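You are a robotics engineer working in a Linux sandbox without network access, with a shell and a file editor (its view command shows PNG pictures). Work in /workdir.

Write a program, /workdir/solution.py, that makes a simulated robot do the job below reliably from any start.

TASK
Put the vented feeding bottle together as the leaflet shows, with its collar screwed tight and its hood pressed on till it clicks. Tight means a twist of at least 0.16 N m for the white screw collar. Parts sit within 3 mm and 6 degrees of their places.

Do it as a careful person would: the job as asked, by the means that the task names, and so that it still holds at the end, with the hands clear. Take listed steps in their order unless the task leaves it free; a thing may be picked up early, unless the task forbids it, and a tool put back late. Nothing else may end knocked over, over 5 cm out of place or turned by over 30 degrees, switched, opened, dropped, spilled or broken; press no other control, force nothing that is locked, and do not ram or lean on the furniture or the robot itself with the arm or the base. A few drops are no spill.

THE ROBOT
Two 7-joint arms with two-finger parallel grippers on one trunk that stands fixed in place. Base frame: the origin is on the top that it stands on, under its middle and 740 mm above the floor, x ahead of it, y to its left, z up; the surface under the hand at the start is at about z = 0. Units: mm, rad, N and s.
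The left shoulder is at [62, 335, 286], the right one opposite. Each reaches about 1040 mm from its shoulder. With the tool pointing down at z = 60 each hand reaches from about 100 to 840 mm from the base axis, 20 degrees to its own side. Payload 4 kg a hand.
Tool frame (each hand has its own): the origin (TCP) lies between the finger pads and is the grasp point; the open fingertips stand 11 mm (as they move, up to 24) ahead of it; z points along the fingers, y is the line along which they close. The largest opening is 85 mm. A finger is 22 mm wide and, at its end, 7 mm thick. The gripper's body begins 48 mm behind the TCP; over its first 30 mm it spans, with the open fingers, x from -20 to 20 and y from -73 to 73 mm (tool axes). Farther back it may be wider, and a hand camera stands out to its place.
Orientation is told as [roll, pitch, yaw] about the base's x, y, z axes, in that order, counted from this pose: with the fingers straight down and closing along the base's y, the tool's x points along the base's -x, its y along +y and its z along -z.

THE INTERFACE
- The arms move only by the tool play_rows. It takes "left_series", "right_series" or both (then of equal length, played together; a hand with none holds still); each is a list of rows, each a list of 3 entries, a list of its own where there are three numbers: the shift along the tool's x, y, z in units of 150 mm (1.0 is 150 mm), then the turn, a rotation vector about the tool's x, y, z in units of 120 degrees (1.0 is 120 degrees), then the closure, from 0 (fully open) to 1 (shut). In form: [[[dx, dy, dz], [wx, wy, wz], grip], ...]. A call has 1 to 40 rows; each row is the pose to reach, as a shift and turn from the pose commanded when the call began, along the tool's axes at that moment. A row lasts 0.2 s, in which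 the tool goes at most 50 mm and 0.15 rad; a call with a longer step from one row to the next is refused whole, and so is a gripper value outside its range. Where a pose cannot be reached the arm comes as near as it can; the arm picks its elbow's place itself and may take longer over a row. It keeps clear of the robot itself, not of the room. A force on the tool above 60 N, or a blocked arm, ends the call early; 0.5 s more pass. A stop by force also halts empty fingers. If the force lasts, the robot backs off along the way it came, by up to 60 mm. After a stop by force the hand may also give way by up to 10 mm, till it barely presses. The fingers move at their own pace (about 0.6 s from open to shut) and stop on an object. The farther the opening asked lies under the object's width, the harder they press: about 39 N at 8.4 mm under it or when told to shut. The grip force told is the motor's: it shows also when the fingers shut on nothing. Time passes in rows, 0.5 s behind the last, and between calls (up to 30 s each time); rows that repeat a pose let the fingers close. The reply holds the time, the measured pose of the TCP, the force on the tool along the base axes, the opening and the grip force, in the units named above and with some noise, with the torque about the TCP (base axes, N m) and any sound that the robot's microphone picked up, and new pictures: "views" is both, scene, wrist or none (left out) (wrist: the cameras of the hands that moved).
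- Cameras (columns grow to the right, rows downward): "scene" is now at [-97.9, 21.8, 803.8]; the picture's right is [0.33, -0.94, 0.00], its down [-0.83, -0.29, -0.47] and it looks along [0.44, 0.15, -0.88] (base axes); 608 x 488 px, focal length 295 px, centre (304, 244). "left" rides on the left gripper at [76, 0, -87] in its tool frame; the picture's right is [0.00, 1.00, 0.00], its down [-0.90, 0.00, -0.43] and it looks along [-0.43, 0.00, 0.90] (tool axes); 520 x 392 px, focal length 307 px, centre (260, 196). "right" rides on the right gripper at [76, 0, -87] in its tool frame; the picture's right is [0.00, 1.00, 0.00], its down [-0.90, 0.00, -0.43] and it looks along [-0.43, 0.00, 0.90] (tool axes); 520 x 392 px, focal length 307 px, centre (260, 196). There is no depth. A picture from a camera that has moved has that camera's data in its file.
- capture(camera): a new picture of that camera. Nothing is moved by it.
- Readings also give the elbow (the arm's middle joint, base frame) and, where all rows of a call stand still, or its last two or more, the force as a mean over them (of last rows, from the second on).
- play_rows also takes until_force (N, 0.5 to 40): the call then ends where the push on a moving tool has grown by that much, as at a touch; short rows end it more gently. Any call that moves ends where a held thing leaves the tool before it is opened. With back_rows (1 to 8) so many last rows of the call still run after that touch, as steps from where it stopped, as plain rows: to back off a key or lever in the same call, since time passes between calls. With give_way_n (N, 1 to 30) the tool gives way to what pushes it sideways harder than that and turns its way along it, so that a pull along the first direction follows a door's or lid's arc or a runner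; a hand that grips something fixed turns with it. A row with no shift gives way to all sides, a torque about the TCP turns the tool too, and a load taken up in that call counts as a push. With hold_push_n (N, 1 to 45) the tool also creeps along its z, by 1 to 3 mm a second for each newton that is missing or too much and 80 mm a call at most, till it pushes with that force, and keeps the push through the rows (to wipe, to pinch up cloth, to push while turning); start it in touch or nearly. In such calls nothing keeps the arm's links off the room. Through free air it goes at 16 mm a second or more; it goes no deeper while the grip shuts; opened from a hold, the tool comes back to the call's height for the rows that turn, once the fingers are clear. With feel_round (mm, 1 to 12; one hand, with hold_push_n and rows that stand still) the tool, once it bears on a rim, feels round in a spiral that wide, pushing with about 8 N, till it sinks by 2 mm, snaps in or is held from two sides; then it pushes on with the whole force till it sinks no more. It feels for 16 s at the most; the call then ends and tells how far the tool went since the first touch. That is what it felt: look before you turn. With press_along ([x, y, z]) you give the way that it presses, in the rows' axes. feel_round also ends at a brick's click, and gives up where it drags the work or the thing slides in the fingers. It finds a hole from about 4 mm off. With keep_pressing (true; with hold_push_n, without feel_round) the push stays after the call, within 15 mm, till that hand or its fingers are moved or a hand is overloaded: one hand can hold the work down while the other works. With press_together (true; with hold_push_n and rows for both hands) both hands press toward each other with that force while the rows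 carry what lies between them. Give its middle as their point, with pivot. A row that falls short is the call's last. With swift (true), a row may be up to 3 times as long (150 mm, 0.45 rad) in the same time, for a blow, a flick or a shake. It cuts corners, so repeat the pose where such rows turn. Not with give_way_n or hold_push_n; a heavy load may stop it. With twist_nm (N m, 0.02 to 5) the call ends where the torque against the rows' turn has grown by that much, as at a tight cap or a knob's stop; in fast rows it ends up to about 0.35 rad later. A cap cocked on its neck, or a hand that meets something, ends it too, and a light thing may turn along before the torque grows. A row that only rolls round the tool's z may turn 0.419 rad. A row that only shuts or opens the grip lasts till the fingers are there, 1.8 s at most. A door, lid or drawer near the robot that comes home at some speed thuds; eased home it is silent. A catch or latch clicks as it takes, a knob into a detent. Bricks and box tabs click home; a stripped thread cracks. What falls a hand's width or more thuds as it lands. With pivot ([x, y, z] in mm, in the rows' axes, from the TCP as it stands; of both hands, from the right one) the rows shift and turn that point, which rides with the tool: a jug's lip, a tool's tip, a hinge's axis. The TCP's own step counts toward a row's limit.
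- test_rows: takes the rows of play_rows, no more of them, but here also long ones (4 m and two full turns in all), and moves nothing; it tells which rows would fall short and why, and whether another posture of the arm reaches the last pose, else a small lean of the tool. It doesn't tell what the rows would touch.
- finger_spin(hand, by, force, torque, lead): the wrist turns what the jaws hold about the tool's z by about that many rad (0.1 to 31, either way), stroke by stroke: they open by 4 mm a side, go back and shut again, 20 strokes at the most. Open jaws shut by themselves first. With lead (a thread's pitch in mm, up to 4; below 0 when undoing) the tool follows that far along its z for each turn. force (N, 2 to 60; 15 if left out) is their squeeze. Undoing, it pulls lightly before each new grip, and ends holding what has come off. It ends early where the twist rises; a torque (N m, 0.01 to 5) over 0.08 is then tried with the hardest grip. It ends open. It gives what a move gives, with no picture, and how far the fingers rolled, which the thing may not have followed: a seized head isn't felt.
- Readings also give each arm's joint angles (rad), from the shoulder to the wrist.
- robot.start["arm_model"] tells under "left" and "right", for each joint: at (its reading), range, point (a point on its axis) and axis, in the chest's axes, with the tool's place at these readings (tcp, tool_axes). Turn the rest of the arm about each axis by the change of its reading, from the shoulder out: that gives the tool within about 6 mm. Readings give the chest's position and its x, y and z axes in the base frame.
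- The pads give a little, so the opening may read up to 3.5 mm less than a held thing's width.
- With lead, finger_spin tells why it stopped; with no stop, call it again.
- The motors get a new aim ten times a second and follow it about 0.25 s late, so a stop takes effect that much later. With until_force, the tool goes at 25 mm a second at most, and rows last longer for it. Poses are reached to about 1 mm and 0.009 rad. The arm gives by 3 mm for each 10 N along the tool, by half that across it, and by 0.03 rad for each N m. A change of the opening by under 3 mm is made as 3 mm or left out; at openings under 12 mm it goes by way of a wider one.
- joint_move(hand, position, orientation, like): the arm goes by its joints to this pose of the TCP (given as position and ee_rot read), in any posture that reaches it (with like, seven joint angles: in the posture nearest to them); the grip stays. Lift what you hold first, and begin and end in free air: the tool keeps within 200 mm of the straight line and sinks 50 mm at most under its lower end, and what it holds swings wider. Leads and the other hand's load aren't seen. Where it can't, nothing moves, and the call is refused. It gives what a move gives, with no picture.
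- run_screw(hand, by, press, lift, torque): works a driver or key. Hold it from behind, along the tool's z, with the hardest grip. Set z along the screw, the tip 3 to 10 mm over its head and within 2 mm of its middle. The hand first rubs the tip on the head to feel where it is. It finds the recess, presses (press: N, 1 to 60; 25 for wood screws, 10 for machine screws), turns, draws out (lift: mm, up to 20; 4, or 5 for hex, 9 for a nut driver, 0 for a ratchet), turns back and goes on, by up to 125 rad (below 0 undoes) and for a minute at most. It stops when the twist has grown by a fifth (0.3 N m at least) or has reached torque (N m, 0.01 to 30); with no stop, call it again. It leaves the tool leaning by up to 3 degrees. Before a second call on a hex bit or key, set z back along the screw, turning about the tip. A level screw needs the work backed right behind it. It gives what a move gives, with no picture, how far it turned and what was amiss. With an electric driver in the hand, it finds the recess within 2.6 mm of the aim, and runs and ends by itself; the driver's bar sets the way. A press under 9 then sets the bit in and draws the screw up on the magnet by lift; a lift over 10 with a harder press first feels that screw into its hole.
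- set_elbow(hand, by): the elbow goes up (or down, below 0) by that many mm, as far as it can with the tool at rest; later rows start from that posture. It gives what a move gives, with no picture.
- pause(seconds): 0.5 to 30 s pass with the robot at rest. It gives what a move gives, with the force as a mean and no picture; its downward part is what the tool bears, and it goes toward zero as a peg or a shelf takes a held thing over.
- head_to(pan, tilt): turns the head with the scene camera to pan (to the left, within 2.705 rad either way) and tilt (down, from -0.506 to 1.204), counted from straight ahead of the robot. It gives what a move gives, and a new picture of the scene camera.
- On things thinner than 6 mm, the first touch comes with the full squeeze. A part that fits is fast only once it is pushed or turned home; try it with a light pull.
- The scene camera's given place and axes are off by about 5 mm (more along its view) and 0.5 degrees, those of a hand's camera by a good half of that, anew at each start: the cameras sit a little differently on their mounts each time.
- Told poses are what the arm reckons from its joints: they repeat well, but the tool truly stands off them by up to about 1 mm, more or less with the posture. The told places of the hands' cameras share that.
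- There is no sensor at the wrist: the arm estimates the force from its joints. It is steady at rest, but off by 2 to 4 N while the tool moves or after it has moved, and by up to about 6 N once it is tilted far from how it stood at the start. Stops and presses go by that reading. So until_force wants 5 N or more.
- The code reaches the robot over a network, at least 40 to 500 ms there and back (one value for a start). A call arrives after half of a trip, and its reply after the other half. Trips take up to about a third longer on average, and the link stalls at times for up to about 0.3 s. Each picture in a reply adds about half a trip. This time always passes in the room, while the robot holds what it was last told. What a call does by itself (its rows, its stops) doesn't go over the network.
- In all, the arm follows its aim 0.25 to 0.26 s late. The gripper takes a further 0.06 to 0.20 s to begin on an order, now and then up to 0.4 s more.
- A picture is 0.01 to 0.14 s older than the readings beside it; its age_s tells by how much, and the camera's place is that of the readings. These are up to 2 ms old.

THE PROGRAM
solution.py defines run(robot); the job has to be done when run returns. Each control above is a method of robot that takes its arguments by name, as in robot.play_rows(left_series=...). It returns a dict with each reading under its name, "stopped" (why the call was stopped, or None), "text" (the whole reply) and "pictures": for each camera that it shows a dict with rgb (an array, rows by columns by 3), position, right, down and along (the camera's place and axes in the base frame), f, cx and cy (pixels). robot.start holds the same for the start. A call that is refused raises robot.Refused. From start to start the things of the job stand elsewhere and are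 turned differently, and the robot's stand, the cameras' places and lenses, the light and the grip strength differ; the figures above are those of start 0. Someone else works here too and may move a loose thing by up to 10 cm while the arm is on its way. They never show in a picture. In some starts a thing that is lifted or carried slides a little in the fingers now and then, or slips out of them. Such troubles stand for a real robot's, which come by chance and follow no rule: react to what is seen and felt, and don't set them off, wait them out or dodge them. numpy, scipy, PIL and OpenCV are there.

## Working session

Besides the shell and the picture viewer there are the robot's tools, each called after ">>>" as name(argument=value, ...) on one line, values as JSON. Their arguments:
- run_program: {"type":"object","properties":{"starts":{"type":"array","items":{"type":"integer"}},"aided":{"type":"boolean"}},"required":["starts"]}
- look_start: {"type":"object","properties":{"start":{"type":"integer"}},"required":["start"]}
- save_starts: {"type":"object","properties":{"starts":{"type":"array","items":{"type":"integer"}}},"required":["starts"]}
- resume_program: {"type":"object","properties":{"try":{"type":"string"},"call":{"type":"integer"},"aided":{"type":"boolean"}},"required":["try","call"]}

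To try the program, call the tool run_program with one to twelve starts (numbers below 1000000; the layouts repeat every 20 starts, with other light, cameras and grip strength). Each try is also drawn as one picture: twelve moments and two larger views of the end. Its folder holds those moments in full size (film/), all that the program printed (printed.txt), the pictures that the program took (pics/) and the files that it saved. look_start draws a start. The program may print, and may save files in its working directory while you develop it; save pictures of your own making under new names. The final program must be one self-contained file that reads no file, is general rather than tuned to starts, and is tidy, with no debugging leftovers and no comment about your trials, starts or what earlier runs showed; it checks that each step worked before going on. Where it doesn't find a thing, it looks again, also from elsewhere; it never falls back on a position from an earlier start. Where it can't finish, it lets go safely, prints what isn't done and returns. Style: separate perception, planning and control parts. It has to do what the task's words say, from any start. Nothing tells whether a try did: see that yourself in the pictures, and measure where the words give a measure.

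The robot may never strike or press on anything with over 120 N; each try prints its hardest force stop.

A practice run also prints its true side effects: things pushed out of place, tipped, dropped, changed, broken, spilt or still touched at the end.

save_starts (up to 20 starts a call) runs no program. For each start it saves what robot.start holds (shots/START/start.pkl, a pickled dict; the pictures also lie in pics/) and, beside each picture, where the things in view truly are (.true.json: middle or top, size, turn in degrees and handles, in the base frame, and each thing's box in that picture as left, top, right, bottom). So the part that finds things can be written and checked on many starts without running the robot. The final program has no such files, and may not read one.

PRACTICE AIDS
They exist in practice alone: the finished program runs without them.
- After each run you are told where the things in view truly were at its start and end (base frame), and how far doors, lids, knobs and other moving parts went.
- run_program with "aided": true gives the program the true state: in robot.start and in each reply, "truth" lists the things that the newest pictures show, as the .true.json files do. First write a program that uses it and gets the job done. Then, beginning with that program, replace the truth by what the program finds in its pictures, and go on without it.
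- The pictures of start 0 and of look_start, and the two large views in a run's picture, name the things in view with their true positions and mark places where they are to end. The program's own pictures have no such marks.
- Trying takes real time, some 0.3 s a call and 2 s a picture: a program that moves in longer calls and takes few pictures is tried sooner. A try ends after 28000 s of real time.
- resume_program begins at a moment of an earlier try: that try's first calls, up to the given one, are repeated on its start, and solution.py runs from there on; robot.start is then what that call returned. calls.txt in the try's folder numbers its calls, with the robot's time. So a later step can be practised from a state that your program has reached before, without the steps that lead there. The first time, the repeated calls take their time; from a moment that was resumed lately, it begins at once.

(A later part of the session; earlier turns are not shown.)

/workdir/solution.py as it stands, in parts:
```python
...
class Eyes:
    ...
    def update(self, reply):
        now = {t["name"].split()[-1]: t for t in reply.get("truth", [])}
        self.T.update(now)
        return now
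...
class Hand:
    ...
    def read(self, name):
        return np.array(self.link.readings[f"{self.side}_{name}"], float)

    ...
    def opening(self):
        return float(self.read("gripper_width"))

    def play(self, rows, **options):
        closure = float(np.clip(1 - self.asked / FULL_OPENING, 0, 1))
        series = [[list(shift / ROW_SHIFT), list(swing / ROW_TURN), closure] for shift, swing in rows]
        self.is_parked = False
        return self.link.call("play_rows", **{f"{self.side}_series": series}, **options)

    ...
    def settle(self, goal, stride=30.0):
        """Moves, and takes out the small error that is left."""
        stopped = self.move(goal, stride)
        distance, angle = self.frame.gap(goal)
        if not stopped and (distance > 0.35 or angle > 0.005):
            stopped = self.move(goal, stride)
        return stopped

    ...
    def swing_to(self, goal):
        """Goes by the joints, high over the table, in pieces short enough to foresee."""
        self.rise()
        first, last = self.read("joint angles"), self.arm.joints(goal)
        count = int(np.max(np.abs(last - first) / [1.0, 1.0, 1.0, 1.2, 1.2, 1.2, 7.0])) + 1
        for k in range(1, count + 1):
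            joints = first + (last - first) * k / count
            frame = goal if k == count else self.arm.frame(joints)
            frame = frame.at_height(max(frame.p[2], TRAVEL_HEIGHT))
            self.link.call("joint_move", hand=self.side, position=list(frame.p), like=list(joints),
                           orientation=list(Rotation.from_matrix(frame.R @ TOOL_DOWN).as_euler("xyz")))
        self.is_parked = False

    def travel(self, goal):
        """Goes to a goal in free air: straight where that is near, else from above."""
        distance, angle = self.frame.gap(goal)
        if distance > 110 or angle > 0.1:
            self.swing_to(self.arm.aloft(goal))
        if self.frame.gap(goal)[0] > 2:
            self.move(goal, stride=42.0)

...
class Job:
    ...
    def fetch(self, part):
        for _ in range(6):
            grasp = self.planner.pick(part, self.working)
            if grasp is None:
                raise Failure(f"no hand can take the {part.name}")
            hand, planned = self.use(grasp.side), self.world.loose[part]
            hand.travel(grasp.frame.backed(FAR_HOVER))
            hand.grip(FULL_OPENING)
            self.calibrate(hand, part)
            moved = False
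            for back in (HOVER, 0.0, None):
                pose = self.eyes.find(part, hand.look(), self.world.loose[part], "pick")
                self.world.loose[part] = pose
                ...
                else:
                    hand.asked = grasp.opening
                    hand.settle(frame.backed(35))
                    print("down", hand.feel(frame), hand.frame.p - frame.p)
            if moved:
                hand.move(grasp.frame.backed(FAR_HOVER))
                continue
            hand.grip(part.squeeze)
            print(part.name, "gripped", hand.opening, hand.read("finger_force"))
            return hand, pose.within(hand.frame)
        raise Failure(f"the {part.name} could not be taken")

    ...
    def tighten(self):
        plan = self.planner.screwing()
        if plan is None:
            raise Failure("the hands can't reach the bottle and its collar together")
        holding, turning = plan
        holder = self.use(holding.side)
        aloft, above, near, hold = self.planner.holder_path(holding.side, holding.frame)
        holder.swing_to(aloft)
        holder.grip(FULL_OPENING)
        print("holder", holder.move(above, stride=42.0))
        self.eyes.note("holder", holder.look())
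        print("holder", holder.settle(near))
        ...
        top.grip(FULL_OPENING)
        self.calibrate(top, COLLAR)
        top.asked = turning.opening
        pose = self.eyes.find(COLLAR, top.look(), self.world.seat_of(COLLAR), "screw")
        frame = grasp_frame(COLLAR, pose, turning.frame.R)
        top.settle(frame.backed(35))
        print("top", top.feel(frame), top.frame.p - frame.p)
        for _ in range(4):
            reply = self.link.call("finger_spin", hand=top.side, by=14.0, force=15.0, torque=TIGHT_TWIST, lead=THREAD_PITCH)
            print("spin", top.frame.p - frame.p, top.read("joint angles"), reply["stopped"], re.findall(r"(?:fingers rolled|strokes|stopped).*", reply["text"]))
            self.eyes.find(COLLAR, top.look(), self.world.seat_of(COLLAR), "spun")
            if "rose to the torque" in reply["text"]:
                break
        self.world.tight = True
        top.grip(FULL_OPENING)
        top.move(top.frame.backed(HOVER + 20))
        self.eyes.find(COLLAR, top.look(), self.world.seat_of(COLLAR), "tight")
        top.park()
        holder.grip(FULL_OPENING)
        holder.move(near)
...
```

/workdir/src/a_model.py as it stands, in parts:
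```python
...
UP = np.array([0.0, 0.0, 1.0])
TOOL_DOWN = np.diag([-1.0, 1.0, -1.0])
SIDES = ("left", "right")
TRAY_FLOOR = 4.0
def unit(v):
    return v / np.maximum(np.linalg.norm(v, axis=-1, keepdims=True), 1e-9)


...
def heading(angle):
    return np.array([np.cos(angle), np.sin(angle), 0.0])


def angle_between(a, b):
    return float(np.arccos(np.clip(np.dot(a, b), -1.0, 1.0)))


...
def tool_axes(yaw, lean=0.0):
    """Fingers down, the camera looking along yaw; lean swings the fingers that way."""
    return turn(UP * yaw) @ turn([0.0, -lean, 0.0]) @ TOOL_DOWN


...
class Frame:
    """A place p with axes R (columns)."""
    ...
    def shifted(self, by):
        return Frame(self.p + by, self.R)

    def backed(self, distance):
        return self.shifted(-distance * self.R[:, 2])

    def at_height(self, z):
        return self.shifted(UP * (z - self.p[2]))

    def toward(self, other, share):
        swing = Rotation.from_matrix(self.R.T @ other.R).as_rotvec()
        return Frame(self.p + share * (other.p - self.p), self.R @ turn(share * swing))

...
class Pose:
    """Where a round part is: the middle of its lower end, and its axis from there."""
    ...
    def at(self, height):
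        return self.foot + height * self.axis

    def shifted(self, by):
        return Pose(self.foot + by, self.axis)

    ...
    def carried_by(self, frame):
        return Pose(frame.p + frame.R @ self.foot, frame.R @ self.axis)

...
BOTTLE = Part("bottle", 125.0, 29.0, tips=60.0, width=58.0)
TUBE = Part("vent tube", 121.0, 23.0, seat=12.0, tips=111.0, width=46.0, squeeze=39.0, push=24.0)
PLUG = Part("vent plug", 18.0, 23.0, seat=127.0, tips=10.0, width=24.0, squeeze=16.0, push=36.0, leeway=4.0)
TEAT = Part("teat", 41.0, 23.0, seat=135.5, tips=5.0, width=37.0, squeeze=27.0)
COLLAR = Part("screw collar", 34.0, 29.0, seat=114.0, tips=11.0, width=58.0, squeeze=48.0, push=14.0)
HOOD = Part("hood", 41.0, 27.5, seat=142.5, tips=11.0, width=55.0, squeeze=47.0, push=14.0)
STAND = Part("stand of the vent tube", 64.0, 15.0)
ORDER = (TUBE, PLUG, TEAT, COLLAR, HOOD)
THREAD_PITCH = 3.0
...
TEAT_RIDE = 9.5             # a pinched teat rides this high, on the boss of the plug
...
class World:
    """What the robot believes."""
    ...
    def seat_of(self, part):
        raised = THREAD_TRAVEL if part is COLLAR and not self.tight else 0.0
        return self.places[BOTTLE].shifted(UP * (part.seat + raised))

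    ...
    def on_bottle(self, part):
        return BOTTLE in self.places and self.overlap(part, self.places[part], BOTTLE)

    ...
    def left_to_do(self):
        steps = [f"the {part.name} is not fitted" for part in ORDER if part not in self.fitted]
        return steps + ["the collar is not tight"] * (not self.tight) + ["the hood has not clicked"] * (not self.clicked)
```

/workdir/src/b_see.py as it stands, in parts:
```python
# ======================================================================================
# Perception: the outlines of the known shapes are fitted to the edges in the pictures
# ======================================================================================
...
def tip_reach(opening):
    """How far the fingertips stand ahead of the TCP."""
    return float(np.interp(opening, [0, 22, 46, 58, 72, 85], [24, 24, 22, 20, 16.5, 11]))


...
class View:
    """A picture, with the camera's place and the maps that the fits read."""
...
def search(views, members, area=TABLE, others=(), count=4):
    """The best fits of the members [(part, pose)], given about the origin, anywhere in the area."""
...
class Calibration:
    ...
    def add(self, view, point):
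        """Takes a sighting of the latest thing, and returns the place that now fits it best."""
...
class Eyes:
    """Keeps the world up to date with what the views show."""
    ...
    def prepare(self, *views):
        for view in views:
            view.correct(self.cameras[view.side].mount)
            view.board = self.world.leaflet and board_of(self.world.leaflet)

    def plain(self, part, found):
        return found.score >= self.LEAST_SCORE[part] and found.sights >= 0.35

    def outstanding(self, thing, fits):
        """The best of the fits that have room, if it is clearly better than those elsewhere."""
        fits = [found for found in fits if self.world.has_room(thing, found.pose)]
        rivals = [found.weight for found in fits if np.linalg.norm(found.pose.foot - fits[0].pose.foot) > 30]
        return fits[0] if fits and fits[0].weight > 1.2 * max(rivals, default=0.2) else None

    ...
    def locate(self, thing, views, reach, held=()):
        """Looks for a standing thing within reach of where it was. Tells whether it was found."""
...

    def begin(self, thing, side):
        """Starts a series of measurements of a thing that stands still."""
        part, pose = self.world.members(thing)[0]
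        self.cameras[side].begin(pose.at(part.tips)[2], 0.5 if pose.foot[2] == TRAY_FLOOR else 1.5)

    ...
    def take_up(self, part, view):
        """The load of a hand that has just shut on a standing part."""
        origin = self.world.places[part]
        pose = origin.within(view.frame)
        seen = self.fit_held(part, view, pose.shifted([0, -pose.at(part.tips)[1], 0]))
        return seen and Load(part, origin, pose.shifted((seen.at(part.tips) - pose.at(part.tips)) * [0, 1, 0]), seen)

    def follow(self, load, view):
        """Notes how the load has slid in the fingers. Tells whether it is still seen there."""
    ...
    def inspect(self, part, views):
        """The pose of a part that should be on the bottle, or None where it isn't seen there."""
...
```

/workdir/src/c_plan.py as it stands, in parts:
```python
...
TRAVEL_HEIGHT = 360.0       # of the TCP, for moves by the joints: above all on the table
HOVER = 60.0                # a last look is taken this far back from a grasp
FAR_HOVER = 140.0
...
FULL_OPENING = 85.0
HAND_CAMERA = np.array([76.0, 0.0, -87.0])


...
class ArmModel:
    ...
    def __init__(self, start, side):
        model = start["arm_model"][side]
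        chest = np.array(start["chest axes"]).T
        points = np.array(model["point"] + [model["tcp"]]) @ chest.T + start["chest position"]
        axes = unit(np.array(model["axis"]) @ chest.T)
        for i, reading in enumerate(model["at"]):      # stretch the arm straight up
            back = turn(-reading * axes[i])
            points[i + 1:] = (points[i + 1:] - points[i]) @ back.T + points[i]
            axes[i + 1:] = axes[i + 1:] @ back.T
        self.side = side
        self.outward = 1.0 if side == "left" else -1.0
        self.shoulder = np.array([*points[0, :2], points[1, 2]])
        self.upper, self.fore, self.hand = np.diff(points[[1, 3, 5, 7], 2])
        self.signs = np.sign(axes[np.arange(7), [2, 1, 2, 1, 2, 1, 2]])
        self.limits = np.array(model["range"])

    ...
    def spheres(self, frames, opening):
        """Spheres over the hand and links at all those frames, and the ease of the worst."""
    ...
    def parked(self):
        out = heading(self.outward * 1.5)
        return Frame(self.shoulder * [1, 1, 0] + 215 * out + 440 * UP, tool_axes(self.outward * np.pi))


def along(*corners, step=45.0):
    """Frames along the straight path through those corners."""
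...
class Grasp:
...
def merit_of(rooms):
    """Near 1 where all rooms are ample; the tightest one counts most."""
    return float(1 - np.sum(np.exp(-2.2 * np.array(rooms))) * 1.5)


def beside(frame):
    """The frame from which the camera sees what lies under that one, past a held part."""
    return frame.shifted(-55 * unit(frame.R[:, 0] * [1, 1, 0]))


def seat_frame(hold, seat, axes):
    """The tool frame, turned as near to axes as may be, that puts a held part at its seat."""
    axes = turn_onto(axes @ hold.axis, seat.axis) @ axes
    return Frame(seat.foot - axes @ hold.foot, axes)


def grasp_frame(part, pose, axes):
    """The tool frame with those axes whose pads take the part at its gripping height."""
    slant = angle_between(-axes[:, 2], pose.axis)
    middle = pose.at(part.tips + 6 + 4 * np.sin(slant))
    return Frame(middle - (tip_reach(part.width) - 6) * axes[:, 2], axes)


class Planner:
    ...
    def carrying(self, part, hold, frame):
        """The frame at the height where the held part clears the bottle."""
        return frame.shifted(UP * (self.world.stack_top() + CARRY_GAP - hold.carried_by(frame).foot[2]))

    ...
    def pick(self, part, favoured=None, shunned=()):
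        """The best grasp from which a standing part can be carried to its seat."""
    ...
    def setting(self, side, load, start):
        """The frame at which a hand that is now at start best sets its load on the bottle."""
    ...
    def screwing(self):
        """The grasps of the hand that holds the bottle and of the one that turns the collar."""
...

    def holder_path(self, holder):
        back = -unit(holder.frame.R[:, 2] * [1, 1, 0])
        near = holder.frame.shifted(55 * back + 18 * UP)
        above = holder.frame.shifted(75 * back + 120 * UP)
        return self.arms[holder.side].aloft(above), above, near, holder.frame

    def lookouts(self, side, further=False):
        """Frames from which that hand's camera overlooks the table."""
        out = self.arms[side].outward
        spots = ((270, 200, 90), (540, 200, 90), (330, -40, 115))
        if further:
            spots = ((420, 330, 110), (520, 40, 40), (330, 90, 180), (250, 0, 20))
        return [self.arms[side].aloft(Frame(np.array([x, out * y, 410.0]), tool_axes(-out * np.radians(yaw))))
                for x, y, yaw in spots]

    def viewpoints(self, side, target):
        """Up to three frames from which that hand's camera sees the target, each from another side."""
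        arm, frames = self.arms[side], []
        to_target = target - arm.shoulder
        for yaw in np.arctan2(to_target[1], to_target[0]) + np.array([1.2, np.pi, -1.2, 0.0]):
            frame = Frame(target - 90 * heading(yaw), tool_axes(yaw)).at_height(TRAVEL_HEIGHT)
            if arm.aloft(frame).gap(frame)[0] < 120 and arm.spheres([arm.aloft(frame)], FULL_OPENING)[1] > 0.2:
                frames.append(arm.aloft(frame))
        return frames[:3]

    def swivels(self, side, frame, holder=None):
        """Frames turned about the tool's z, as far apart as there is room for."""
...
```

```bash
cd /workdir; python3 - <<'E'
p='src/c_plan.py'; s=open(p).read()
s=s.replace("HAND_CAMERA = np.array([76.0, 0.0, -87.0])\n","CAMERA_PLACE, CAMERA_AXIS = np.array([76.0, 0.0, -87.0]), np.array([-0.43, 0.0, 0.903])   # tool frame\n").replace("HAND_CAMERA","CAMERA_PLACE")
s=s.replace("(520, 40, 40)","(520, 40, 65)")
old=s[s.index("        for yaw in np.arctan2(to_target[1], to_target[0]) + np.array"):s.index("        return frames[:3]")]
new='''        for yaw in np.arctan2(to_target[1], to_target[0]) + np.array([1.2, np.pi, -1.2, 2.2, -2.2, 0.7, -0.7]):
            frame = arm.aloft(Frame(target - 90 * heading(yaw), tool_axes(yaw)))
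            sight = unit(frame.R.T @ (target - frame.p) - CAMERA_PLACE)
            if angle_between(sight, CAMERA_AXIS) < 0.5 and arm.spheres([frame], FULL_OPENING)[1] > 0.1:
                frames.append(frame)
'''
s=s.replace(old,new); open(p,'w').write(s)
E
cat > src/d_control.py <<'E'


# ======================================================================================
# Control: the hands, and the steps of the job
# ======================================================================================

ROW_SHIFT, ROW_TURN, MOST_ROWS = 150.0, np.radians(120.0), 40
STILL = (np.zeros(3), np.zeros(3))
TOUCH = 6.0                 # N
TIGHT_TWIST = 0.5           # N m, well over the 0.16 asked for
ATTEMPTS = 7


class Setback(Exception):
    """A step went wrong in a way that another attempt may mend."""


class Failure(Exception):
    """The job can't be finished."""


class Link:
    """The robot, its latest readings, and how many clicks it has heard."""

    def __init__(self, robot):
        self.robot = robot
        self.readings = dict(robot.start)
        self.clicks = 0

    def call(self, control, **arguments):
        try:
            reply = getattr(self.robot, control)(**arguments)
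        except self.robot.Refused as refusal:
            raise Setback(f"the robot refused {control} ({refusal})") from refusal
        self.readings.update(reply)
        self.clicks += any(line.strip().startswith("heard") and ("snap" in line or "click" in line)
                           for line in reply["text"].splitlines())
        return reply


class Hand:
    def __init__(self, link, arm):
        self.link, self.arm, self.side = link, arm, arm.side
        self.asked = FULL_OPENING
        self.load = None
        self.way_out = []       # frames that lead it off the bottle's side
        self.is_parked = False

    def read(self, name):
        return np.array(self.link.readings[f"{self.side}_{name}"], float)

    @property
    def frame(self):
        return Frame(self.read("position"), Rotation.from_euler("xyz", self.read("ee_rot")).as_matrix() @ TOOL_DOWN)

    @property
    def opening(self):
        return float(self.read("gripper_width"))

    def holds(self, part):
        """Whether the fingers have been stopped by something of the part's width."""
        if part is TEAT:
            return self.read("finger_force") > 2.0 and self.opening < part.width
        return abs(self.opening - part.width) < 4.5

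    def play(self, rows, **options):
        closure = float(np.clip(1 - self.asked / FULL_OPENING, 0, 1))
        series = [[list(shift / ROW_SHIFT), list(swing / ROW_TURN), closure] for shift, swing in rows]
        self.is_parked = False
        stopped = self.link.call("play_rows", **{f"{self.side}_series": series}, **options)["stopped"]
        if self.load and "left the tool" in (stopped or ""):
            self.drop_load()
        return stopped

    def drop_load(self):
        part, self.load = self.load.part, None
        raise Setback(f"the {part.name} slipped out of the fingers")

    def move(self, goal, stride=30.0):
        """Goes straight to a goal in free air, easing in and out."""
        start = self.frame
        shift = start.R.T @ (goal.p - start.p)
        swing = Rotation.from_matrix(start.R.T @ goal.R).as_rotvec()
        count = int(1.5 * max(np.linalg.norm(shift) / stride, np.linalg.norm(swing) / 0.13)) + 1
        if count >= MOST_ROWS:
            self.move(start.toward(goal, 0.5), stride)
            return self.move(goal, stride)
        shares = np.arange(1, count + 1) / count
        stopped = self.play([(share * shift, share * swing) for share in np.r_[shares ** 2 * (3 - 2 * shares), 1.0]])
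        if stopped or self.frame.gap(goal)[0] > 15:
            raise Setback(f"the {self.side} hand didn't get where it was sent ({stopped or 'out of reach'})")

    def settle(self, goal):
        """Moves, and takes out the small error that is left."""
        self.move(goal)
        distance, angle = self.frame.gap(goal)
        if distance > 0.35 or angle > 0.005:
            self.move(goal)

    def feel(self, goal, force=TOUCH):
        """Goes slowly to the goal or till it meets that force, and tells whether it did."""
        start = self.frame
        shift = start.R.T @ (goal.p - start.p)
        count = min(int(np.linalg.norm(shift) / 2.5) + 1, MOST_ROWS)
        return bool(self.play([(shift * k / count, np.zeros(3)) for k in range(1, count + 1)], until_force=force))

    def press(self, force):
        """Pushes straight down with that force; the arm gives by a mm for every 3 N."""
        return self.feel(self.frame.shifted(-UP * (8 + force / 2)), force)

    def grip(self, opening):
        if opening != self.asked or abs(opening - self.opening) > 2:
            self.asked = opening
            self.play([STILL] * 6)

    def rise(self):
        here = self.frame
        if here.p[2] < TRAVEL_HEIGHT - 5:
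            self.move(self.arm.aloft(here), stride=42.0)

    def swing_to(self, goal):
        """Goes by the joints, high over the table, in pieces short enough to foresee."""
        self.rise()
        self.is_parked = False
        first, last = self.read("joint angles"), self.arm.joints(goal)
        count = int(np.max(np.abs(last - first) / [1.0, 1.0, 1.0, 1.2, 1.2, 1.2, 7.0])) + 1
        for k in range(1, count + 1):
            joints = first + (last - first) * k / count
            frame = goal if k == count else self.arm.frame(joints)
            frame = frame.at_height(max(frame.p[2], TRAVEL_HEIGHT))
            self.link.call("joint_move", hand=self.side, position=list(frame.p), like=list(joints),
                           orientation=list(Rotation.from_matrix(frame.R @ TOOL_DOWN).as_euler("xyz")))

    def travel(self, goal):
        """Goes to a goal in free air: straight where that is near, else from above."""
        distance, angle = self.frame.gap(goal)
        if distance > 110 or angle > 0.1:
            self.swing_to(self.arm.aloft(goal))
        if self.frame.gap(goal)[0] > 2:
            self.move(goal, stride=42.0)

    def park(self):
        if not self.is_parked:
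            self.swing_to(self.arm.parked())
            self.is_parked = True

    def withdraw(self):
        """Takes the empty hand off whatever it is at, and opens it."""
        if self.opening < FULL_OPENING - 3:
            self.grip(FULL_OPENING if self.way_out else min(max(self.opening + 16, self.asked), FULL_OPENING))
        while self.way_out:
            self.move(self.way_out.pop())
        if self.frame.p[2] < 230:
            self.move(self.frame.backed(np.clip(180 - self.frame.p[2], 65, FAR_HOVER)))
        self.grip(FULL_OPENING)

    def look(self):
        picture = self.link.call("capture", camera=self.side)["pictures"][self.side]
        return View(picture, self.side, self.frame, self.opening)


class Job:
    def __init__(self, robot):
        self.link = Link(robot)
        self.world = World()
        self.eyes = Eyes(self.world)
        self.planner = Planner(robot.start, self.world)
        self.hands = {side: Hand(self.link, self.planner.arms[side]) for side in SIDES}
        self.working = self.hands["left"]
        self.calibrated = set()
        self.shunned = []       # grasps at which the present step went wrong

    def use(self, side):
        """Parks the other hand and returns this one."""
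        self.hands[SIDES[side == "left"]].park()
        self.working = self.hands[side]
        return self.working

    def sides(self):
        return sorted(SIDES, key=lambda side: side != self.working.side)

    # ---- looking ----

    def views_from(self, side, frames):
        for frame in frames:
            try:
                self.use(side).swing_to(frame)
            except Setback as setback:
                print(f"A look is left out: {setback}.")
            else:
                yield self.working.look()

    def survey(self):
        for hand in self.hands.values():
            hand.rise()
        views = []
        for further in (False, True):
            for side in self.sides():
                views += self.views_from(side, self.planner.lookouts(side, further))
            missing = self.eyes.survey(views)
            if not missing:
                return
        raise Failure("not found: " + ", ".join(missing))

    def find(self, thing):
        """Looks for a thing from where the hand is, then from round it, then all over the table."""
        views = [self.working.look()]
        if self.eyes.locate(thing, views, 130):
            return
        for side in self.sides():
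            for view in self.views_from(side, self.planner.viewpoints(side, self.world.places[thing].foot)):
                views.append(view)
                if self.eyes.locate(thing, views, 200):
                    return
        for side in self.sides():
            views += self.views_from(side, self.planner.lookouts(side))
        if not self.eyes.locate(thing, views, 1000):
            raise Failure(f"the {thing.name} is not to be found")

    def measure(self, hand, thing):
        if not self.eyes.measure(thing, hand.look()):
            raise Setback(f"the {thing.name} is not where it was")

    def close_in(self, hand, thing, grasp, holder=None):
        """Brings the open fingers round the top part of a thing, measuring it from ever nearer."""
        def goal():
            return grasp_frame(*self.world.members(thing)[0], grasp.frame.R)

        start = goal().backed(HOVER + 20 if holder else FAR_HOVER)
        hand.travel(start)
        hand.grip(FULL_OPENING)
        self.eyes.begin(thing, hand.side)
        self.measure(hand, thing)
        if hand.side not in self.calibrated:
            for frame in self.planner.swivels(hand.side, start, holder):
                hand.move(frame)
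                self.measure(hand, thing)
            hand.move(start)
            self.calibrated.add(hand.side)
        hand.move(goal().backed(HOVER))
        self.measure(hand, thing)
        hand.asked = grasp.opening
        hand.settle(goal().backed(35))
        if hand.feel(goal(), 7.0) and hand.frame.gap(goal())[0] > 2.5:
            raise Setback(f"the fingers touched something on their way to the {thing.name}")
        self.measure(hand, thing)
        distance = hand.frame.gap(goal())[0]
        if distance > 7:
            raise Setback(f"the {thing.name} has been moved")
        if distance > 1.2:
            hand.settle(goal())

    # ---- fitting a part ----

    def take(self, part):
        grasp = self.planner.pick(part, self.working.side, self.shunned)
        if grasp is None:
            raise Failure(f"no hand can take the {part.name}")
        hand = self.use(grasp.side)
        self.shunned.append(grasp)
        self.close_in(hand, part, grasp)
        hand.grip(part.squeeze)
        hand.load = hand.holds(part) and self.eyes.take_up(part, hand.look())
        if not hand.load:
            raise Setback(f"the fingers didn't get hold of the {part.name}")
        self.shunned.pop()
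        del self.world.places[part]
        return hand

    def check_load(self, hand):
        """Looks how the load sits in the fingers now, and returns the view."""
        view = hand.look()
        if not self.eyes.follow(hand.load, view) and not hand.holds(hand.load.part):
            hand.drop_load()
        return view

    def aim(self, hand):
        """Carries the load up to the bottle, looks at both, and returns the tool's axes for seating it."""
        load = hand.load
        hand.move(self.planner.carrying(load.part, load.pose, hand.frame), stride=25.0)
        for _ in range(3):
            down, expected = self.planner.setting(hand.side, load, hand.frame), self.world.places[BOTTLE]
            if down is None:
                raise Setback(f"the {hand.side} hand can't bring the {load.part.name} to the bottle")
            views, spot = [], beside(self.planner.carrying(load.part, load.pose, down))
            for height in (0, 90):
                hand.move(spot.shifted(UP * height), stride=25.0)
                views.append(self.check_load(hand))
                if self.eyes.locate(BOTTLE, views[-1:], 130, [(load.part, load.pose.carried_by(hand.frame))]):
                    break
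            else:
                raise Setback("the bottle is not where it was")
            if len(views) == 1 and np.linalg.norm(self.world.places[BOTTLE].foot - expected.foot) < 15:
                return down.R
        raise Setback("the bottle doesn't stay in its place")

    def lower(self, hand, axes):
        """Sets the load on the bottle and pushes it home. Tells whether it went down far enough."""
        load, part = hand.load, hand.load.part

        def goal():
            return seat_frame(load.pose, self.world.seat_of(part), axes)

        def height():
            return hand.frame.p[2] - goal().p[2]

        over = self.planner.carrying(part, load.pose, goal())
        gap = UP * min(over.p[2] - goal().p[2], 45.0 if part is TUBE else 30.0)
        hand.move(over, stride=25.0)
        hand.move(goal().shifted(gap))
        self.check_load(hand)
        hand.settle(goal().shifted(gap))
        touched = hand.feel(goal().shifted(-7 * UP))
        for force in (part.push / 2, part.push):
            if touched and force and (height() > 1.0 or part is PLUG and force < part.push):
                hand.press(force)
        return height() < part.leeway + TEAT_RIDE * (part is TEAT) and (touched or part is TEAT)

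    def let_go(self, hand):
        part, hand.load = hand.load.part, None
        if part is TEAT:        # free of the pinch it slips over the boss, helped by its flange
            hand.grip(part.width + 1)
            hand.feel(hand.frame.shifted(-UP * (TEAT_RIDE + 8)))
        hand.grip(part.width + 16)
        hand.move(hand.frame.shifted(UP * 65))
        hand.grip(FULL_OPENING)

    def is_seated(self, part):
        """Looks whether the part sits on the bottle as it should; if it is there but askew, notes its pose."""
        hand, seat, views = self.working, self.world.seat_of(part), []
        for rise in (0, 40):
            if rise:
                hand.move(beside(hand.frame.shifted(UP * rise)))
            views.append(hand.look())
            pose = self.eyes.inspect(part, views)
            if pose:
                off = pose.at(part.tips) - seat.at(part.tips)
                if np.hypot(*off[:2]) < 3.0 and abs(off[2]) < part.leeway + 1.0 and pose.tilt < np.radians(6):
                    return True
        if pose and part not in self.world.fitted:
            self.world.places[part] = pose
        return False

    def fit_part(self, part):
        hand = self.take(part)
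        if not any(self.lower(hand, self.aim(hand)) for _ in range(3)):
            raise Setback(f"the {part.name} doesn't go on")
        self.let_go(hand)
        if not self.is_seated(part):
            raise Setback(f"the {part.name} doesn't sit right")
        self.world.fitted.append(part)

    # ---- screwing and clicking ----

    def hold_bottle(self, holder):
        hand = self.use(holder.side)
        aloft, above, near, frame = self.planner.holder_path(holder)
        hand.swing_to(aloft)
        hand.grip(FULL_OPENING)
        hand.move(above, stride=42.0)
        hand.way_out = [above]
        if self.eyes.has_moved(hand.look()):
            raise Setback("the bottle has been moved")
        hand.settle(near)
        hand.way_out.append(near)
        if hand.feel(frame, 7.0) and hand.frame.gap(frame)[0] > 12:
            raise Setback("the fingers touched something on their way to the bottle")
        hand.grip(BOTTLE.squeeze)
        if not hand.holds(BOTTLE):
            raise Setback("the fingers didn't get hold of the bottle")

    def spin(self, hand, by):
        """Turns the collar, and tells whether the twist rose to what is asked."""
        reply = self.link.call("finger_spin", hand=hand.side, by=by, force=15.0, torque=TIGHT_TWIST,
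                               lead=np.sign(by) * THREAD_PITCH)
        hand.asked = hand.opening
        return "rose to the torque" in reply["text"]

    def tighten(self):
        world, plan = self.world, self.planner.screwing()
        if plan is None:
            raise Failure("the hands can't reach the bottle and its collar together")
        holder, turner = plan
        self.hold_bottle(holder)
        hand = self.working = self.hands[turner.side]
        self.close_in(hand, BOTTLE, turner, holder)
        if not any(self.spin(hand, 14.0) for _ in range(3)):
            raise Setback("the collar doesn't get tight")
        pose = self.eyes.inspect(COLLAR, [hand.look()])
        if pose and pose.foot[2] > COLLAR.seat + COLLAR.leeway:
            self.spin(hand, -7.0)
            raise Setback("the collar jammed before it was down")
        world.tight = True
        self.withdraw()

    def click_hood(self):
        hand = self.working
        top = self.world.seat_of(HOOD).at(HOOD.height)
        grasp = self.planner.pressing(hand.side, top, hand.frame)
        hand = self.use(grasp.side)
        hand.travel(grasp.frame.backed(45))
        self.eyes.begin(BOTTLE, hand.side)
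        self.measure(hand, BOTTLE)
        frame = grasp.frame.shifted(self.world.seat_of(HOOD).at(HOOD.height) - top)
        hand.asked = grasp.opening
        hand.settle(frame.shifted(UP * 20))
        hand.grip(grasp.opening)
        hand.feel(frame.shifted(-4 * UP))
        if self.link.clicks == self.clicks_before:
            hand.press(40.0)
        if self.link.clicks == self.clicks_before:
            hand.play([STILL] * 15, hold_push_n=45.0, press_along=list(hand.frame.R.T @ -UP))
        hand.move(frame.shifted(UP * 45))
        hand.grip(FULL_OPENING)
        if self.link.clicks == self.clicks_before or not self.is_seated(HOOD):
            raise Setback("the hood hasn't clicked home")
        self.world.clicked = True

    # ---- the whole job ----

    def put_back(self, hand):
        """Sets the load down where it was taken from."""
        load = hand.load
        lifted = self.planner.carrying(load.part, load.pose, hand.frame)
        down = seat_frame(load.pose, load.origin, hand.frame.R)
        hand.move(lifted, stride=25.0)
        hand.move(self.planner.carrying(load.part, load.pose, down), stride=25.0)
        hand.settle(down.shifted(UP * (STAND.height + 10 if load.part is TUBE else 15)))
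        hand.feel(down.shifted(-5 * UP))
        hand.load = None
        self.world.places[load.part] = load.origin

    def withdraw(self):
        """Frees both hands and takes them off the things: the one on top first."""
        if self.working.load:
            self.put_back(self.working)
        self.working.withdraw()
        for hand in self.hands.values():
            if hand.way_out and hand is not self.working:
                self.use(hand.side).withdraw()

    def recover(self, part):
        """After a setback: frees the hands, and finds out where things are now."""
        world = self.world
        try:
            self.withdraw()
        except Setback:
            self.withdraw()
        if part not in world.fitted:
            if part not in world.places:
                world.places[part] = Pose(self.working.frame.at_height(TRAY_FLOOR).p)
            if not world.on_bottle(part) or world.places[part].foot[2] == TRAY_FLOOR:
                self.find(part)
        self.find(BOTTLE)

    def persist(self, part, step, *arguments):
        """Does a step that has to do with the part, again and again if need be."""
        self.shunned = []
        for _ in range(ATTEMPTS):
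            try:
                return step(*arguments)
            except Setback as setback:
                print(f"Another attempt is needed: {setback}.")
                self.recover(part)
        raise Failure(f"{ATTEMPTS} attempts at the {part.name} went wrong")

    def assemble(self):
        self.survey()
        for part in ORDER:
            self.clicks_before = self.link.clicks
            self.persist(part, self.fit_part, part)
            if part is COLLAR:
                self.persist(part, self.tighten)
        self.persist(HOOD, self.click_hood)

    def finish(self):
        """Lets go of everything and takes the hands clear."""
        for _ in range(2):
            try:
                self.withdraw()
                return self.working.rise()
            except Setback as setback:
                print(f"While the hands were taken clear, {setback}.")


def run(robot):
    job = Job(robot)
    try:
        job.assemble()
    except (Failure, Setback) as trouble:
        print(f"Stopped, because {trouble}. Not done: {'; '.join(job.world.left_to_do())}.")
    else:
        print("The bottle is put together: the collar is tight and the hood has clicked.")
    job.finish()
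E
python3 - <<'E'
p='/workdir/src/c_plan.py'; s=open(p).read()
s=s.replace('''    def holder_path(self, holder):''','''    def pressing(self, favoured, top, start):
        """The grasp at which the nearly shut fingertips stand on the top of the hood."""
        best, opening = None, 14.0
        for side, arm in self.arms.items():
            obstacles = self.obstacles(side, [BOTTLE])
            for axes in [start.R] + [tool_axes(yaw) for yaw in np.radians(np.arange(0, 360, 15))]:
                frame = Frame(top - tip_reach(opening) * axes[:, 2], axes)
                rooms = self.rooms(side, along(arm.aloft(frame), frame), FULL_OPENING, obstacles)
                merit = merit_of(rooms) - 0.3 * (side != favoured) - 0.2 * (axes is not start.R)
                if min(rooms) > 0 and angle_between(-axes[:, 2], UP) < 0.45 and (best is None or merit > best.merit):
                    best = Grasp(side, frame, opening, merit)
        return best

    def holder_path(self, holder):''')
open(p,'w').write(s)
p='/workdir/src/b_see.py'; s=open(p).read()
s=s.replace('''    def begin(self, thing, side):''','''    def has_moved(self, view):
        """Whether a view from the side plainly shows the bottle elsewhere than it was."""
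        world = self.world
        self.prepare(view)
        was = world.places[BOTTLE].foot
        members = [(part, pose.shifted(-was)) for part, pose in world.members(BOTTLE)] + [(BOTTLE, Pose(np.zeros(3)))]
        found = self.outstanding(BOTTLE, search([view], members, (was[:2] - 130, was[:2] + 130)))
        return bool(found) and self.plain(COLLAR, found) and np.linalg.norm(found.poses[-1].foot - was) > 12

    def begin(self, thing, side):''')
open(p,'w').write(s)
E
cat > src/e_spy.py <<'E'


# ---------------------------------------------------------------- development spy
import pickle, builtins, traceback, sys, time
np.set_printoptions(precision=1, suppress=True, linewidth=190)
_trace = open('trace.txt', 'w', buffering=1)
_KEY = {"bottle": "bottle", "vent tube": "tube", "vent plug": "plug", "teat": "teat", "screw collar": "collar", "hood": "hood"}
_T, _LOG, _J, _N = {}, [], [], [0]
def _say(*a): builtins.print('%3d' % _N[0], *a, file=_trace)
def print(*a): builtins.print(_N[0], *a); _say('!!', *a)
def _true(part):
    t = _T.get(_KEY[part.name])
    return None if t is None else np.array(t["centre"]) - UP * (0.5 if part.height % 2 else 0)
def _err(part, pose):
    t = _true(part)
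    return '' if t is None or not pose else 'err %s tilt %.1f/%s' % (pose.at(part.height / 2) - t, np.degrees(pose.tilt), _T[_KEY[part.name]]['tilt'])
def _wrap(cls, name, after):
    f = getattr(cls, name)
    def g(self, *a, **k):
        r = f(self, *a, **k); after(self, r, *a, **k); return r
    setattr(cls, name, g)
def _called(link, reply, control, **k):
    _N[0] += 1
    link.now = {t["name"].split()[-1]: t for t in reply.get("truth", [])}; _T.update(link.now)
    for l in reply["text"].splitlines():
        if 'heard' in l or control == 'finger_spin' and ('rolled' in l or 'strokes' in l or 'stopped' in l) or 'reach' in l: _say('   ', control, l[:150])
_wrap(Link, 'call', _called)
def _looked(hand, view):
    import copy
    _LOG.append(dict(tag=[f.name for f in traceback.extract_stack()[-5:-2]], n=_N[0], part=None, picture=view.picture, side=view.side, opening=view.opening,
                     now=hand.link.now, T=dict(_T), p=view.frame.p, R=view.frame.R, mount=_J[0].eyes.cameras[view.side].mount.copy(), fitted=len(_J[0].world.fitted)))
_wrap(Hand, 'look', _looked)
_fit, _last = fit, []
def fit(*a, **k):
    r = _fit(*a, **k); _last[:] = [r]; return r
def _sc(): return '%.2f/%.1f' % (_last[0].score, _last[0].sights) if _last else ''
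_wrap(Eyes, 'survey', lambda e, r, v: _say('survey', r, *[p.name[-4:] + _err(p, q)[3:].split('tilt')[0] for p, q in e.world.places.items() if p is not STAND]))
_wrap(Eyes, 'outstanding', lambda e, r, thing, fits: (_last.__setitem__(slice(None), [r] if r else []), None if r and len(fits) > 1 and r.weight > 1.5 * max([f.weight for f in fits if np.linalg.norm(f.pose.foot - r.pose.foot) > 30] + [0]) else _say('  rivals', thing.name, [(f.pose.foot[:2].round().tolist(), round(f.weight, 2)) for f in fits])))
_wrap(Eyes, 'locate', lambda e, r, thing, *a: _say('locate', thing.name, r, _sc(), _err(*e.world.members(thing)[0])))
_wrap(Eyes, 'measure', lambda e, r, thing, v: _say('measure', v.side[0], thing.name, r, _sc(), _err(*e.world.members(thing)[0]), e.cameras[v.side].mount[:3]))
_wrap(Eyes, 'has_moved', lambda e, r, v: _say('has_moved', r, _sc()))
_wrap(Eyes, 'take_up', lambda e, r, part, v: _say('take_up', part.name, _sc(), v.opening, _J[0].working.read('finger_force'), r and (r.pose.at(part.tips), r.seen.at(part.tips) - r.pose.at(part.tips), np.degrees(r.seen.axis - r.pose.axis)[0].round(1))))
_fh = []
_wrap(Eyes, 'fit_held', lambda e, r, part, v, pose: _fh.__setitem__(slice(None), [r and (r.at(part.tips) - pose.at(part.tips), np.degrees(r.axis - pose.axis)[0].round(1))]))
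_wrap(Eyes, 'follow', lambda e, r, load, v: _say('follow', load.part.name, r, _sc(), _fh[0], _err(load.part, load.pose.carried_by(v.frame)), v.opening, _J[0].working.read('finger_force')))
_wrap(Eyes, 'inspect', lambda e, r, part, v: _say('inspect', part.name, _sc(), r and r.at(part.tips) - e.world.seat_of(part).at(part.tips), _err(part, r)))
def _felt(hand, r, goal, force=TOUCH):
    w = _J[0].world
    _say('  feel', force, r, 'z %.1f' % hand.frame.p[2], 'seat %s' % (hand.load.pose.carried_by(hand.frame).foot - w.seat_of(hand.load.part).foot) if hand.load else 'goal %s' % (hand.frame.p - goal.p))
_wrap(Hand, 'feel', _felt)
_wrap(Job, '__init__', lambda j, r, robot: _J.append(j))
_run = run
def run(robot):
    try:
        _run(robot)
    finally:
        _say('end t', _J[0].link.readings['t'])
        pickle.dump(_LOG, open("log.pkl", "wb"))
E
cat > tools/build.sh <<'E'
#!/bin/bash
cd /workdir/src; cat a_model.py b_see.py c_plan.py d_control.py ${1:+e_spy.py} > ../solution.py; cd ..; python3 -m pyflakes solution.py 2>/dev/null | grep -v "imported but\|redefinition"; python3 -c "import solution"; rm -f trace.txt; wc -l solution.py
E
chmod +x tools/build.sh; tools/build.sh spy; grep -n "pictures\|heard" -r runs/018_start3/printed.txt | head -3; grep -rh -B1 -A1 "heard" runs/01*/printed.txt | head -8 | cut -c1-200
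```

```text
1596 solution.py
z 208.5 yaw -162 Fz 17.9 Mz -0.04 w 13.4 bottle:63/0/-126 teat:156/0/-173 collar:131/0/-46 hood:164/0/-57 
z 207.6 yaw -162 Fz 20.1 Mz 0.06 w 14.1 bottle:63/0/-126 teat:156/0/-173 collar:131/0/-46 hood:163/0/-57 ['heard: snap']
z 207.8 yaw -161 Fz 21.4 Mz 0.1 w 14.1 bottle:63/0/-126 teat:156/0/-173 collar:131/0/-46 hood:163/0/-57 
--
press [ 0.3 -0.2  3.4]
press [ 1.3 -1.6  2.3] [0.2 1.8 2.2] ['heard: snap']
   clicked hood off [ 0.   0.  -0.5] tilt 0 yaw -104.0
```

>>> run_program(starts=[0,4], aided=true)

```text
start 0: the program ran to its end; ended at 441 s after 204 calls; force stops 0; side effects: none; picture: runs/021_start0/film.png
truly, at the start (base frame, mm): wide-neck feeding bottle middle [239.0, 134.0, 63.0], turned -76.0 degrees; blue vent tube middle [266.0, 330.0, 65.0], turned -88.0 degrees; green vent plug middle [254.0, 260.0, 13.0], turned -88.0 degrees; yellow latex teat middle [282.0, -1.0, 25.0], turned -122.0 degrees; white screw collar middle [274.0, -76.0, 21.0], turned -122.0 degrees; blue teat hood middle [210.0, -116.0, 25.0], turned -122.0 degrees; feeding bottle leaflet middle [561.0, 109.0, 133.0], turned -73.0 degrees; teat parts tray middle [259.0, -66.0, 7.0], turned -122.0 degrees; vent parts tray middle [257.0, 295.0, 32.0], turned -88.0 degrees
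truly, at the end (base frame, mm): wide-neck feeding bottle middle [239.0, 134.0, 63.0], turned -78.0 degrees; yellow latex teat middle [240.0, 134.0, 156.0], turned -123.0 degrees; white screw collar middle [239.0, 134.0, 131.0], turned -124.0 degrees; blue teat hood middle [239.0, 134.0, 163.0], turned -118.0 degrees; vent parts tray middle [257.0, 295.0, 32.0], turned -88.0 degrees; teat parts tray middle [259.0, -66.0, 7.0], turned -122.0 degrees; feeding bottle leaflet middle [561.0, 109.0, 133.0], turned -73.0 degrees
203 The bottle is put together: the collar is tight and the hood has clicked.

start 4: the program ran to its end; ended at 479 s after 221 calls; force stops 0; side effects: none; picture: runs/021_start4/film.png
truly, at the start (base frame, mm): wide-neck feeding bottle middle [225.0, 123.0, 63.0], turned -121.0 degrees; blue vent tube middle [246.0, 331.0, 65.0], turned -69.0 degrees; green vent plug middle [258.0, 260.0, 13.0], turned -69.0 degrees; yellow latex teat middle [258.0, 17.0, 25.0], turned -98.0 degrees; white screw collar middle [282.0, -55.0, 21.0], turned -98.0 degrees; blue teat hood middle [240.0, -118.0, 25.0], turned -98.0 degrees; feeding bottle leaflet middle [534.0, 17.0, 133.0], turned -88.0 degrees; teat parts tray middle [264.0, -53.0, 7.0], turned -98.0 degrees; vent parts tray middle [250.0, 295.0, 32.0], turned -69.0 degrees
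truly, at the end (base frame, mm): wide-neck feeding bottle middle [225.0, 122.0, 63.0], turned -121.0 degrees; yellow latex teat middle [225.0, 122.0, 156.0], turned -106.0 degrees; white screw collar middle [225.0, 122.0, 131.0], turned -97.0 degrees; blue teat hood middle [225.0, 122.0, 163.0], turned -105.0 degrees; vent parts tray middle [250.0, 295.0, 32.0], turned -69.0 degrees; teat parts tray middle [264.0, -52.0, 7.0], turned -98.0 degrees; feeding bottle leaflet middle [534.0, 17.0, 133.0], turned -88.0 degrees
92 Another attempt is needed: the teat slipped out of the fingers.
220 The bottle is put together: the collar is tight and the hood has clicked.
```

```bash
cd /workdir; cut -c1-170 runs/021_start4/trace.txt
```

```text
 22   rivals bottle [([221.0, 123.0], np.float64(0.37)), ([298.0, -47.0], np.float64(0.25)), ([260.0, 259.0], np.float64(0.21)), ([306.0, 258.0], np.float64(0.21)), ([330
 22 survey [] hood [-3.2  1.5  0. ]  teat [-3.1  0.4  0. ]  plug [-2.2 -0.3  0. ]  llar [-2.6  0.9  0. ]  tube [-0.  -0.3  0. ]  ttle [-4.4  0.3  0. ] 
 25 measure r vent tube True 1.06/1.0 err [ 0.9  0.6 -0. ] tilt 0.0/0 [-0.   0.  -0.2]
 27 measure r vent tube True 1.05/1.0 err [ 0.2 -0.3 -0. ] tilt 0.0/0 [-0.7  0.7  0. ]
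 29 measure r vent tube True 1.02/1.0 err [ 0.2  0.1 -0. ] tilt 0.0/0 [-0.5  0.5  0.1]
 32 measure r vent tube True 1.03/1.0 err [ 0.1  0.5 -0. ] tilt 0.0/0 [-0.2  1.5 -1.3]
 35   feel 7.0 False z 137.2 goal [-0.2  0.5 -0.3]
 36 measure r vent tube True 0.89/0.9 err [ 0.   0.2 -0. ] tilt 0.0/0 [ 0.2  1.8 -1.6]
 38 take_up vent tube 0.79/0.9 44.8 40.5 (array([-2.5, -0.1, 22.6]), array([0. , 0. , 0.1]), np.float64(3.1))
 41 follow vent tube True 0.78/1.0 (array([-0. , -0.7,  0.3]), np.float64(-3.6)) err [-1.2  3.   0.3] tilt 3.7/0 44.8 39.8
 41 locate bottle True 0.70/1.0 err [-0.5 -0.3  0. ] tilt 0.0/0
 44 follow vent tube True 0.81/1.0 (array([-0.2,  0.3, -0. ]), np.float64(0.2)) err [-1.2  3.6  0.5] tilt 0.1/4 44.8 40.7
 47   feel 6.0 True z 147.2 seat [-0.4  1.9  1.2]
 48   feel 12.0 True z 147.3 seat [-0.3  0.1  1.3]
 49   feel 24.0 True z 146.9 seat [0.1 1.7 0.9]
 53 inspect vent tube 1.00/1.0 [-0.3 -0.  -0.1] err [-0.7 -1.4 -0.1] tilt 1.2/0
 57 measure r vent plug True 0.93/1.0 err [-0.6  0.1  0. ] tilt 0.0/0 [ 0.2  1.8 -1.4]
 59 measure r vent plug True 0.93/1.0 err [-0.7  0.3  0.1] tilt 0.0/0 [ 0.3  1.9 -1.2]
 62   feel 7.0 False z 37.1 goal [-0.6 -0.3 -0.8]
 63 measure r vent plug True 0.79/0.8 err [-0.7  0.6 -0. ] tilt 0.0/0 [ 0.3  2.2 -1.5]
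 65 take_up vent plug 0.68/0.8 24.0 50.5 (array([-0.1,  0. , 24.2]), array([-0.8,  0. ,  0.2]), np.float64(0.3))
 68 follow vent plug True 0.73/0.7 (array([-1.2, -0.6,  1.8]), np.float64(0.2)) err [-1.   0.2 -1.4] tilt 0.0/0 23.5 51.7
 68 locate bottle True 0.90/0.7 err [-0.6 -0.6  0. ] tilt 0.0/0
 71 follow vent plug True 0.75/0.7 (array([-0.1,  0.1,  0.5]), np.float64(0.8)) err [-0.2 -0.2 -2.4] tilt 0.0/0 23.5 50.5
 74   feel 6.0 True z 165.5 seat [-0.4  0.3  2.5]
 75   feel 18.0 True z 161.1 seat [ 0.1  0.7 -1.9]
 79 inspect vent plug 0.89/1.0 [-0.4 -0.3 -0.8] err [-1.  -0.9 -0.8] tilt 0.3/0
 83 measure r teat True 0.81/1.0 err [-0.8  0.3  0. ] tilt 0.0/0 [ 0.3  2.2 -1.5]
 85 measure r teat True 0.86/1.0 err [-0.5  0.5  0. ] tilt 0.0/0 [ 0.4  2.2 -1.5]
 88   feel 7.0 False z 31.5 goal [-0.5  0.2 -0.3]
 89 measure r teat True 0.85/1.0 err [-0.4  0.1 -0.1] tilt 0.0/0 [ 0.4  2.4 -1.6]
 91 take_up teat 0.47/0.8 24.8 2.8 (array([ 0.8,  0.2, 22.7]), array([ 3.6, -0. , -8.1]), np.float64(7.9))
 92 !! Another attempt is needed: the teat slipped out of the fingers.
 96 locate teat True 0.74/1.0 err [-1.   0.4  0. ] tilt 0.0/0
 97 locate bottle True 0.64/0.7 err [-0.9  0.3  0. ] tilt 0.0/0
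 99 measure r teat True 0.79/1.0 err [-0.9  0.6  0. ] tilt 0.0/0 [ 0.4  2.4 -1.6]
101 measure r teat True 0.88/1.0 err [-0.8  0.4  0. ] tilt 0.0/0 [ 0.4  2.5 -1.5]
103   feel 7.0 False z 32.0 goal [0.3 0.6 0.2]
104 measure r teat True 0.83/1.0 err [-0.8  0.5 -0. ] tilt 0.0/0 [ 0.4  2.5 -1.6]
106 take_up teat 0.72/0.8 26.7 13.2 (array([-0.1,  0.1, 23.2]), array([ 0.1, -0. , -0.3]), np.float64(0.4))
109 follow teat True 0.80/0.8 (array([-0.2, -0.1,  0.4]), np.float64(0.8)) err [-0.7  0.7  0.8] tilt 0.0/0 26.7 13.2
109 locate bottle True 0.87/0.7 err [-1.4  0.4  0. ] tilt 0.0/0
112 follow teat True 0.78/0.8 (array([-0.1,  0.1,  0.6]), np.float64(0.0)) err [-0.2  0.7  0.5] tilt 0.0/0 26.7 13.4
115   feel 6.0 True z 173.2 seat [-0.   0.1  9.5]
117   feel 6.0 True z 160.3 goal [0.  0.7 4.6]
121 inspect teat 0.85/1.0 [ 0.4  0.8 -0.7] err [-1.   0.2 -0.2] tilt 0.1/0
125 measure r screw collar True 0.70/1.0 err [-0.9  0.2  0. ] tilt 0.0/0 [ 0.4  2.5 -1.6]
127 measure r screw collar True 0.67/1.0 err [-0.9  0.2  0. ] tilt 0.0/0 [ 0.4  2.5 -1.6]
129   feel 7.0 False z 35.2 goal [-0.3 -0.   0.2]
130 measure r screw collar True 0.55/1.0 err [-0.9  0.3 -0. ] tilt 0.0/0 [ 0.4  2.5 -1.6]
132 take_up screw collar 0.54/1.0 57.5 43.0 (array([ 0.3, -0.3, 20.2]), array([-0. , -0. ,  0.3]), np.float64(0.9))
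135 follow screw collar True 0.47/1.0 (array([-0.2,  0.1, -0.2]), np.float64(-1.1)) err [-0.7 -0.4 -0.4] tilt 0.0/0 57.5 42.7
135 locate bottle True 0.76/0.7 err [-0.8 -0.8  0.5] tilt 0.0/0
138 follow screw collar True 0.52/1.0 (array([ 0.3,  0. , -0.1]), np.float64(-0.1)) err [-0.7 -0.1  0.1] tilt 0.0/0 57.5 42.0
141   feel 6.0 True z 151.5 seat [-0.5  0.3  0.3]
145 inspect screw collar 0.48/1.0 [-0.8 -0.2  0.8] err [-0.6  0.   0.8] tilt 0.3/0
153 has_moved False 0.35/0.5
156   feel 7.0 False z 60.4 goal [ 0.  -1.   0.4]
162 measure r bottle True 0.62/0.7 err [-0.3  0.1  0. ] tilt 0.0/0 [ 0.4  2.5 -1.6]
164 measure r bottle True 0.61/0.7 err [-0.2  0.5  0. ] tilt 0.0/0 [ 0.4  2.5 -1.5]
167   feel 7.0 False z 150.8 goal [ 0.3 -0.3 -0.2]
168 measure r bottle True 0.48/0.6 err [-0.5 -0.1  0. ] tilt 0.0/0 [ 0.4  2.4 -1.6]
169     finger_spin fingers rolled: 12.06
169     finger_spin strokes: 6
169     finger_spin stopped: the twist at the wrist rose to the torque asked for
170 inspect screw collar 0.32/1.0 None 
185 measure l hood True 0.61/1.0 err [-4.1  2.9 -0. ] tilt 0.0/0 [ 0.   0.  -0.2]
187 measure l hood True 0.62/1.0 err [-0.4  0.1  0. ] tilt 0.0/0 [ 3.4 -1.8 -0.7]
189 measure l hood True 0.61/1.0 err [-0.2 -0.   0. ] tilt 0.0/0 [ 3.6 -1.8 -0.7]
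192 measure l hood True 0.64/1.0 err [-0.3  0.2  0. ] tilt 0.0/0 [ 4.  -1.5 -0.7]
195   feel 7.0 False z 35.4 goal [ 0.4  0.3 -0.1]
196 measure l hood True 0.64/1.0 err [-0.2  0.1  0. ] tilt 0.0/0 [ 3.9 -1.3 -0.6]
198 take_up hood 0.68/1.0 54.8 50.6 (array([-0.5,  0. , 20.8]), array([ 0.4,  0. , -0. ]), np.float64(-1.4))
201 follow hood True 0.72/1.0 (array([-0.5,  0.2,  0.7]), np.float64(0.1)) err [-0.2 -0.  -0.2] tilt 0.0/0 54.3 47.8
201 locate bottle True 0.51/0.7 err [0.1 0.5 0. ] tilt 0.0/0
204 follow hood True 0.71/1.0 (array([-0.9,  0.1,  0.7]), np.float64(0.0)) err [-0.1  0.1  0.3] tilt 0.0/0 54.3 48.2
207   feel 6.0 True z 175.0 seat [-0.6 -0.5  0.7]
211 inspect hood 0.66/1.0 [-1.2 -0.6 -0.7] err [-1.2 -0.  -1.2] tilt 0.2/0
213 measure l bottle True 0.54/0.6 err [-1.3 -0.1 -0.5] tilt 0.0/0 [ 3.9 -1.3 -0.8]
216   feel 6.0 True z 208.9 goal [ 0.2 -0.7  5.4]
217     play_rows heard: snap
217   feel 40.0 True z 207.7 goal [ 0.5 -0.7 26.8]
220 inspect hood 0.67/1.0 [-0.6 -0.5 -2. ] err [-1.8 -0.6 -1.5] tilt 0.5/0
220 !! The bottle is put together: the collar is tight and the hood has clicked.
221 end t 479.1
```

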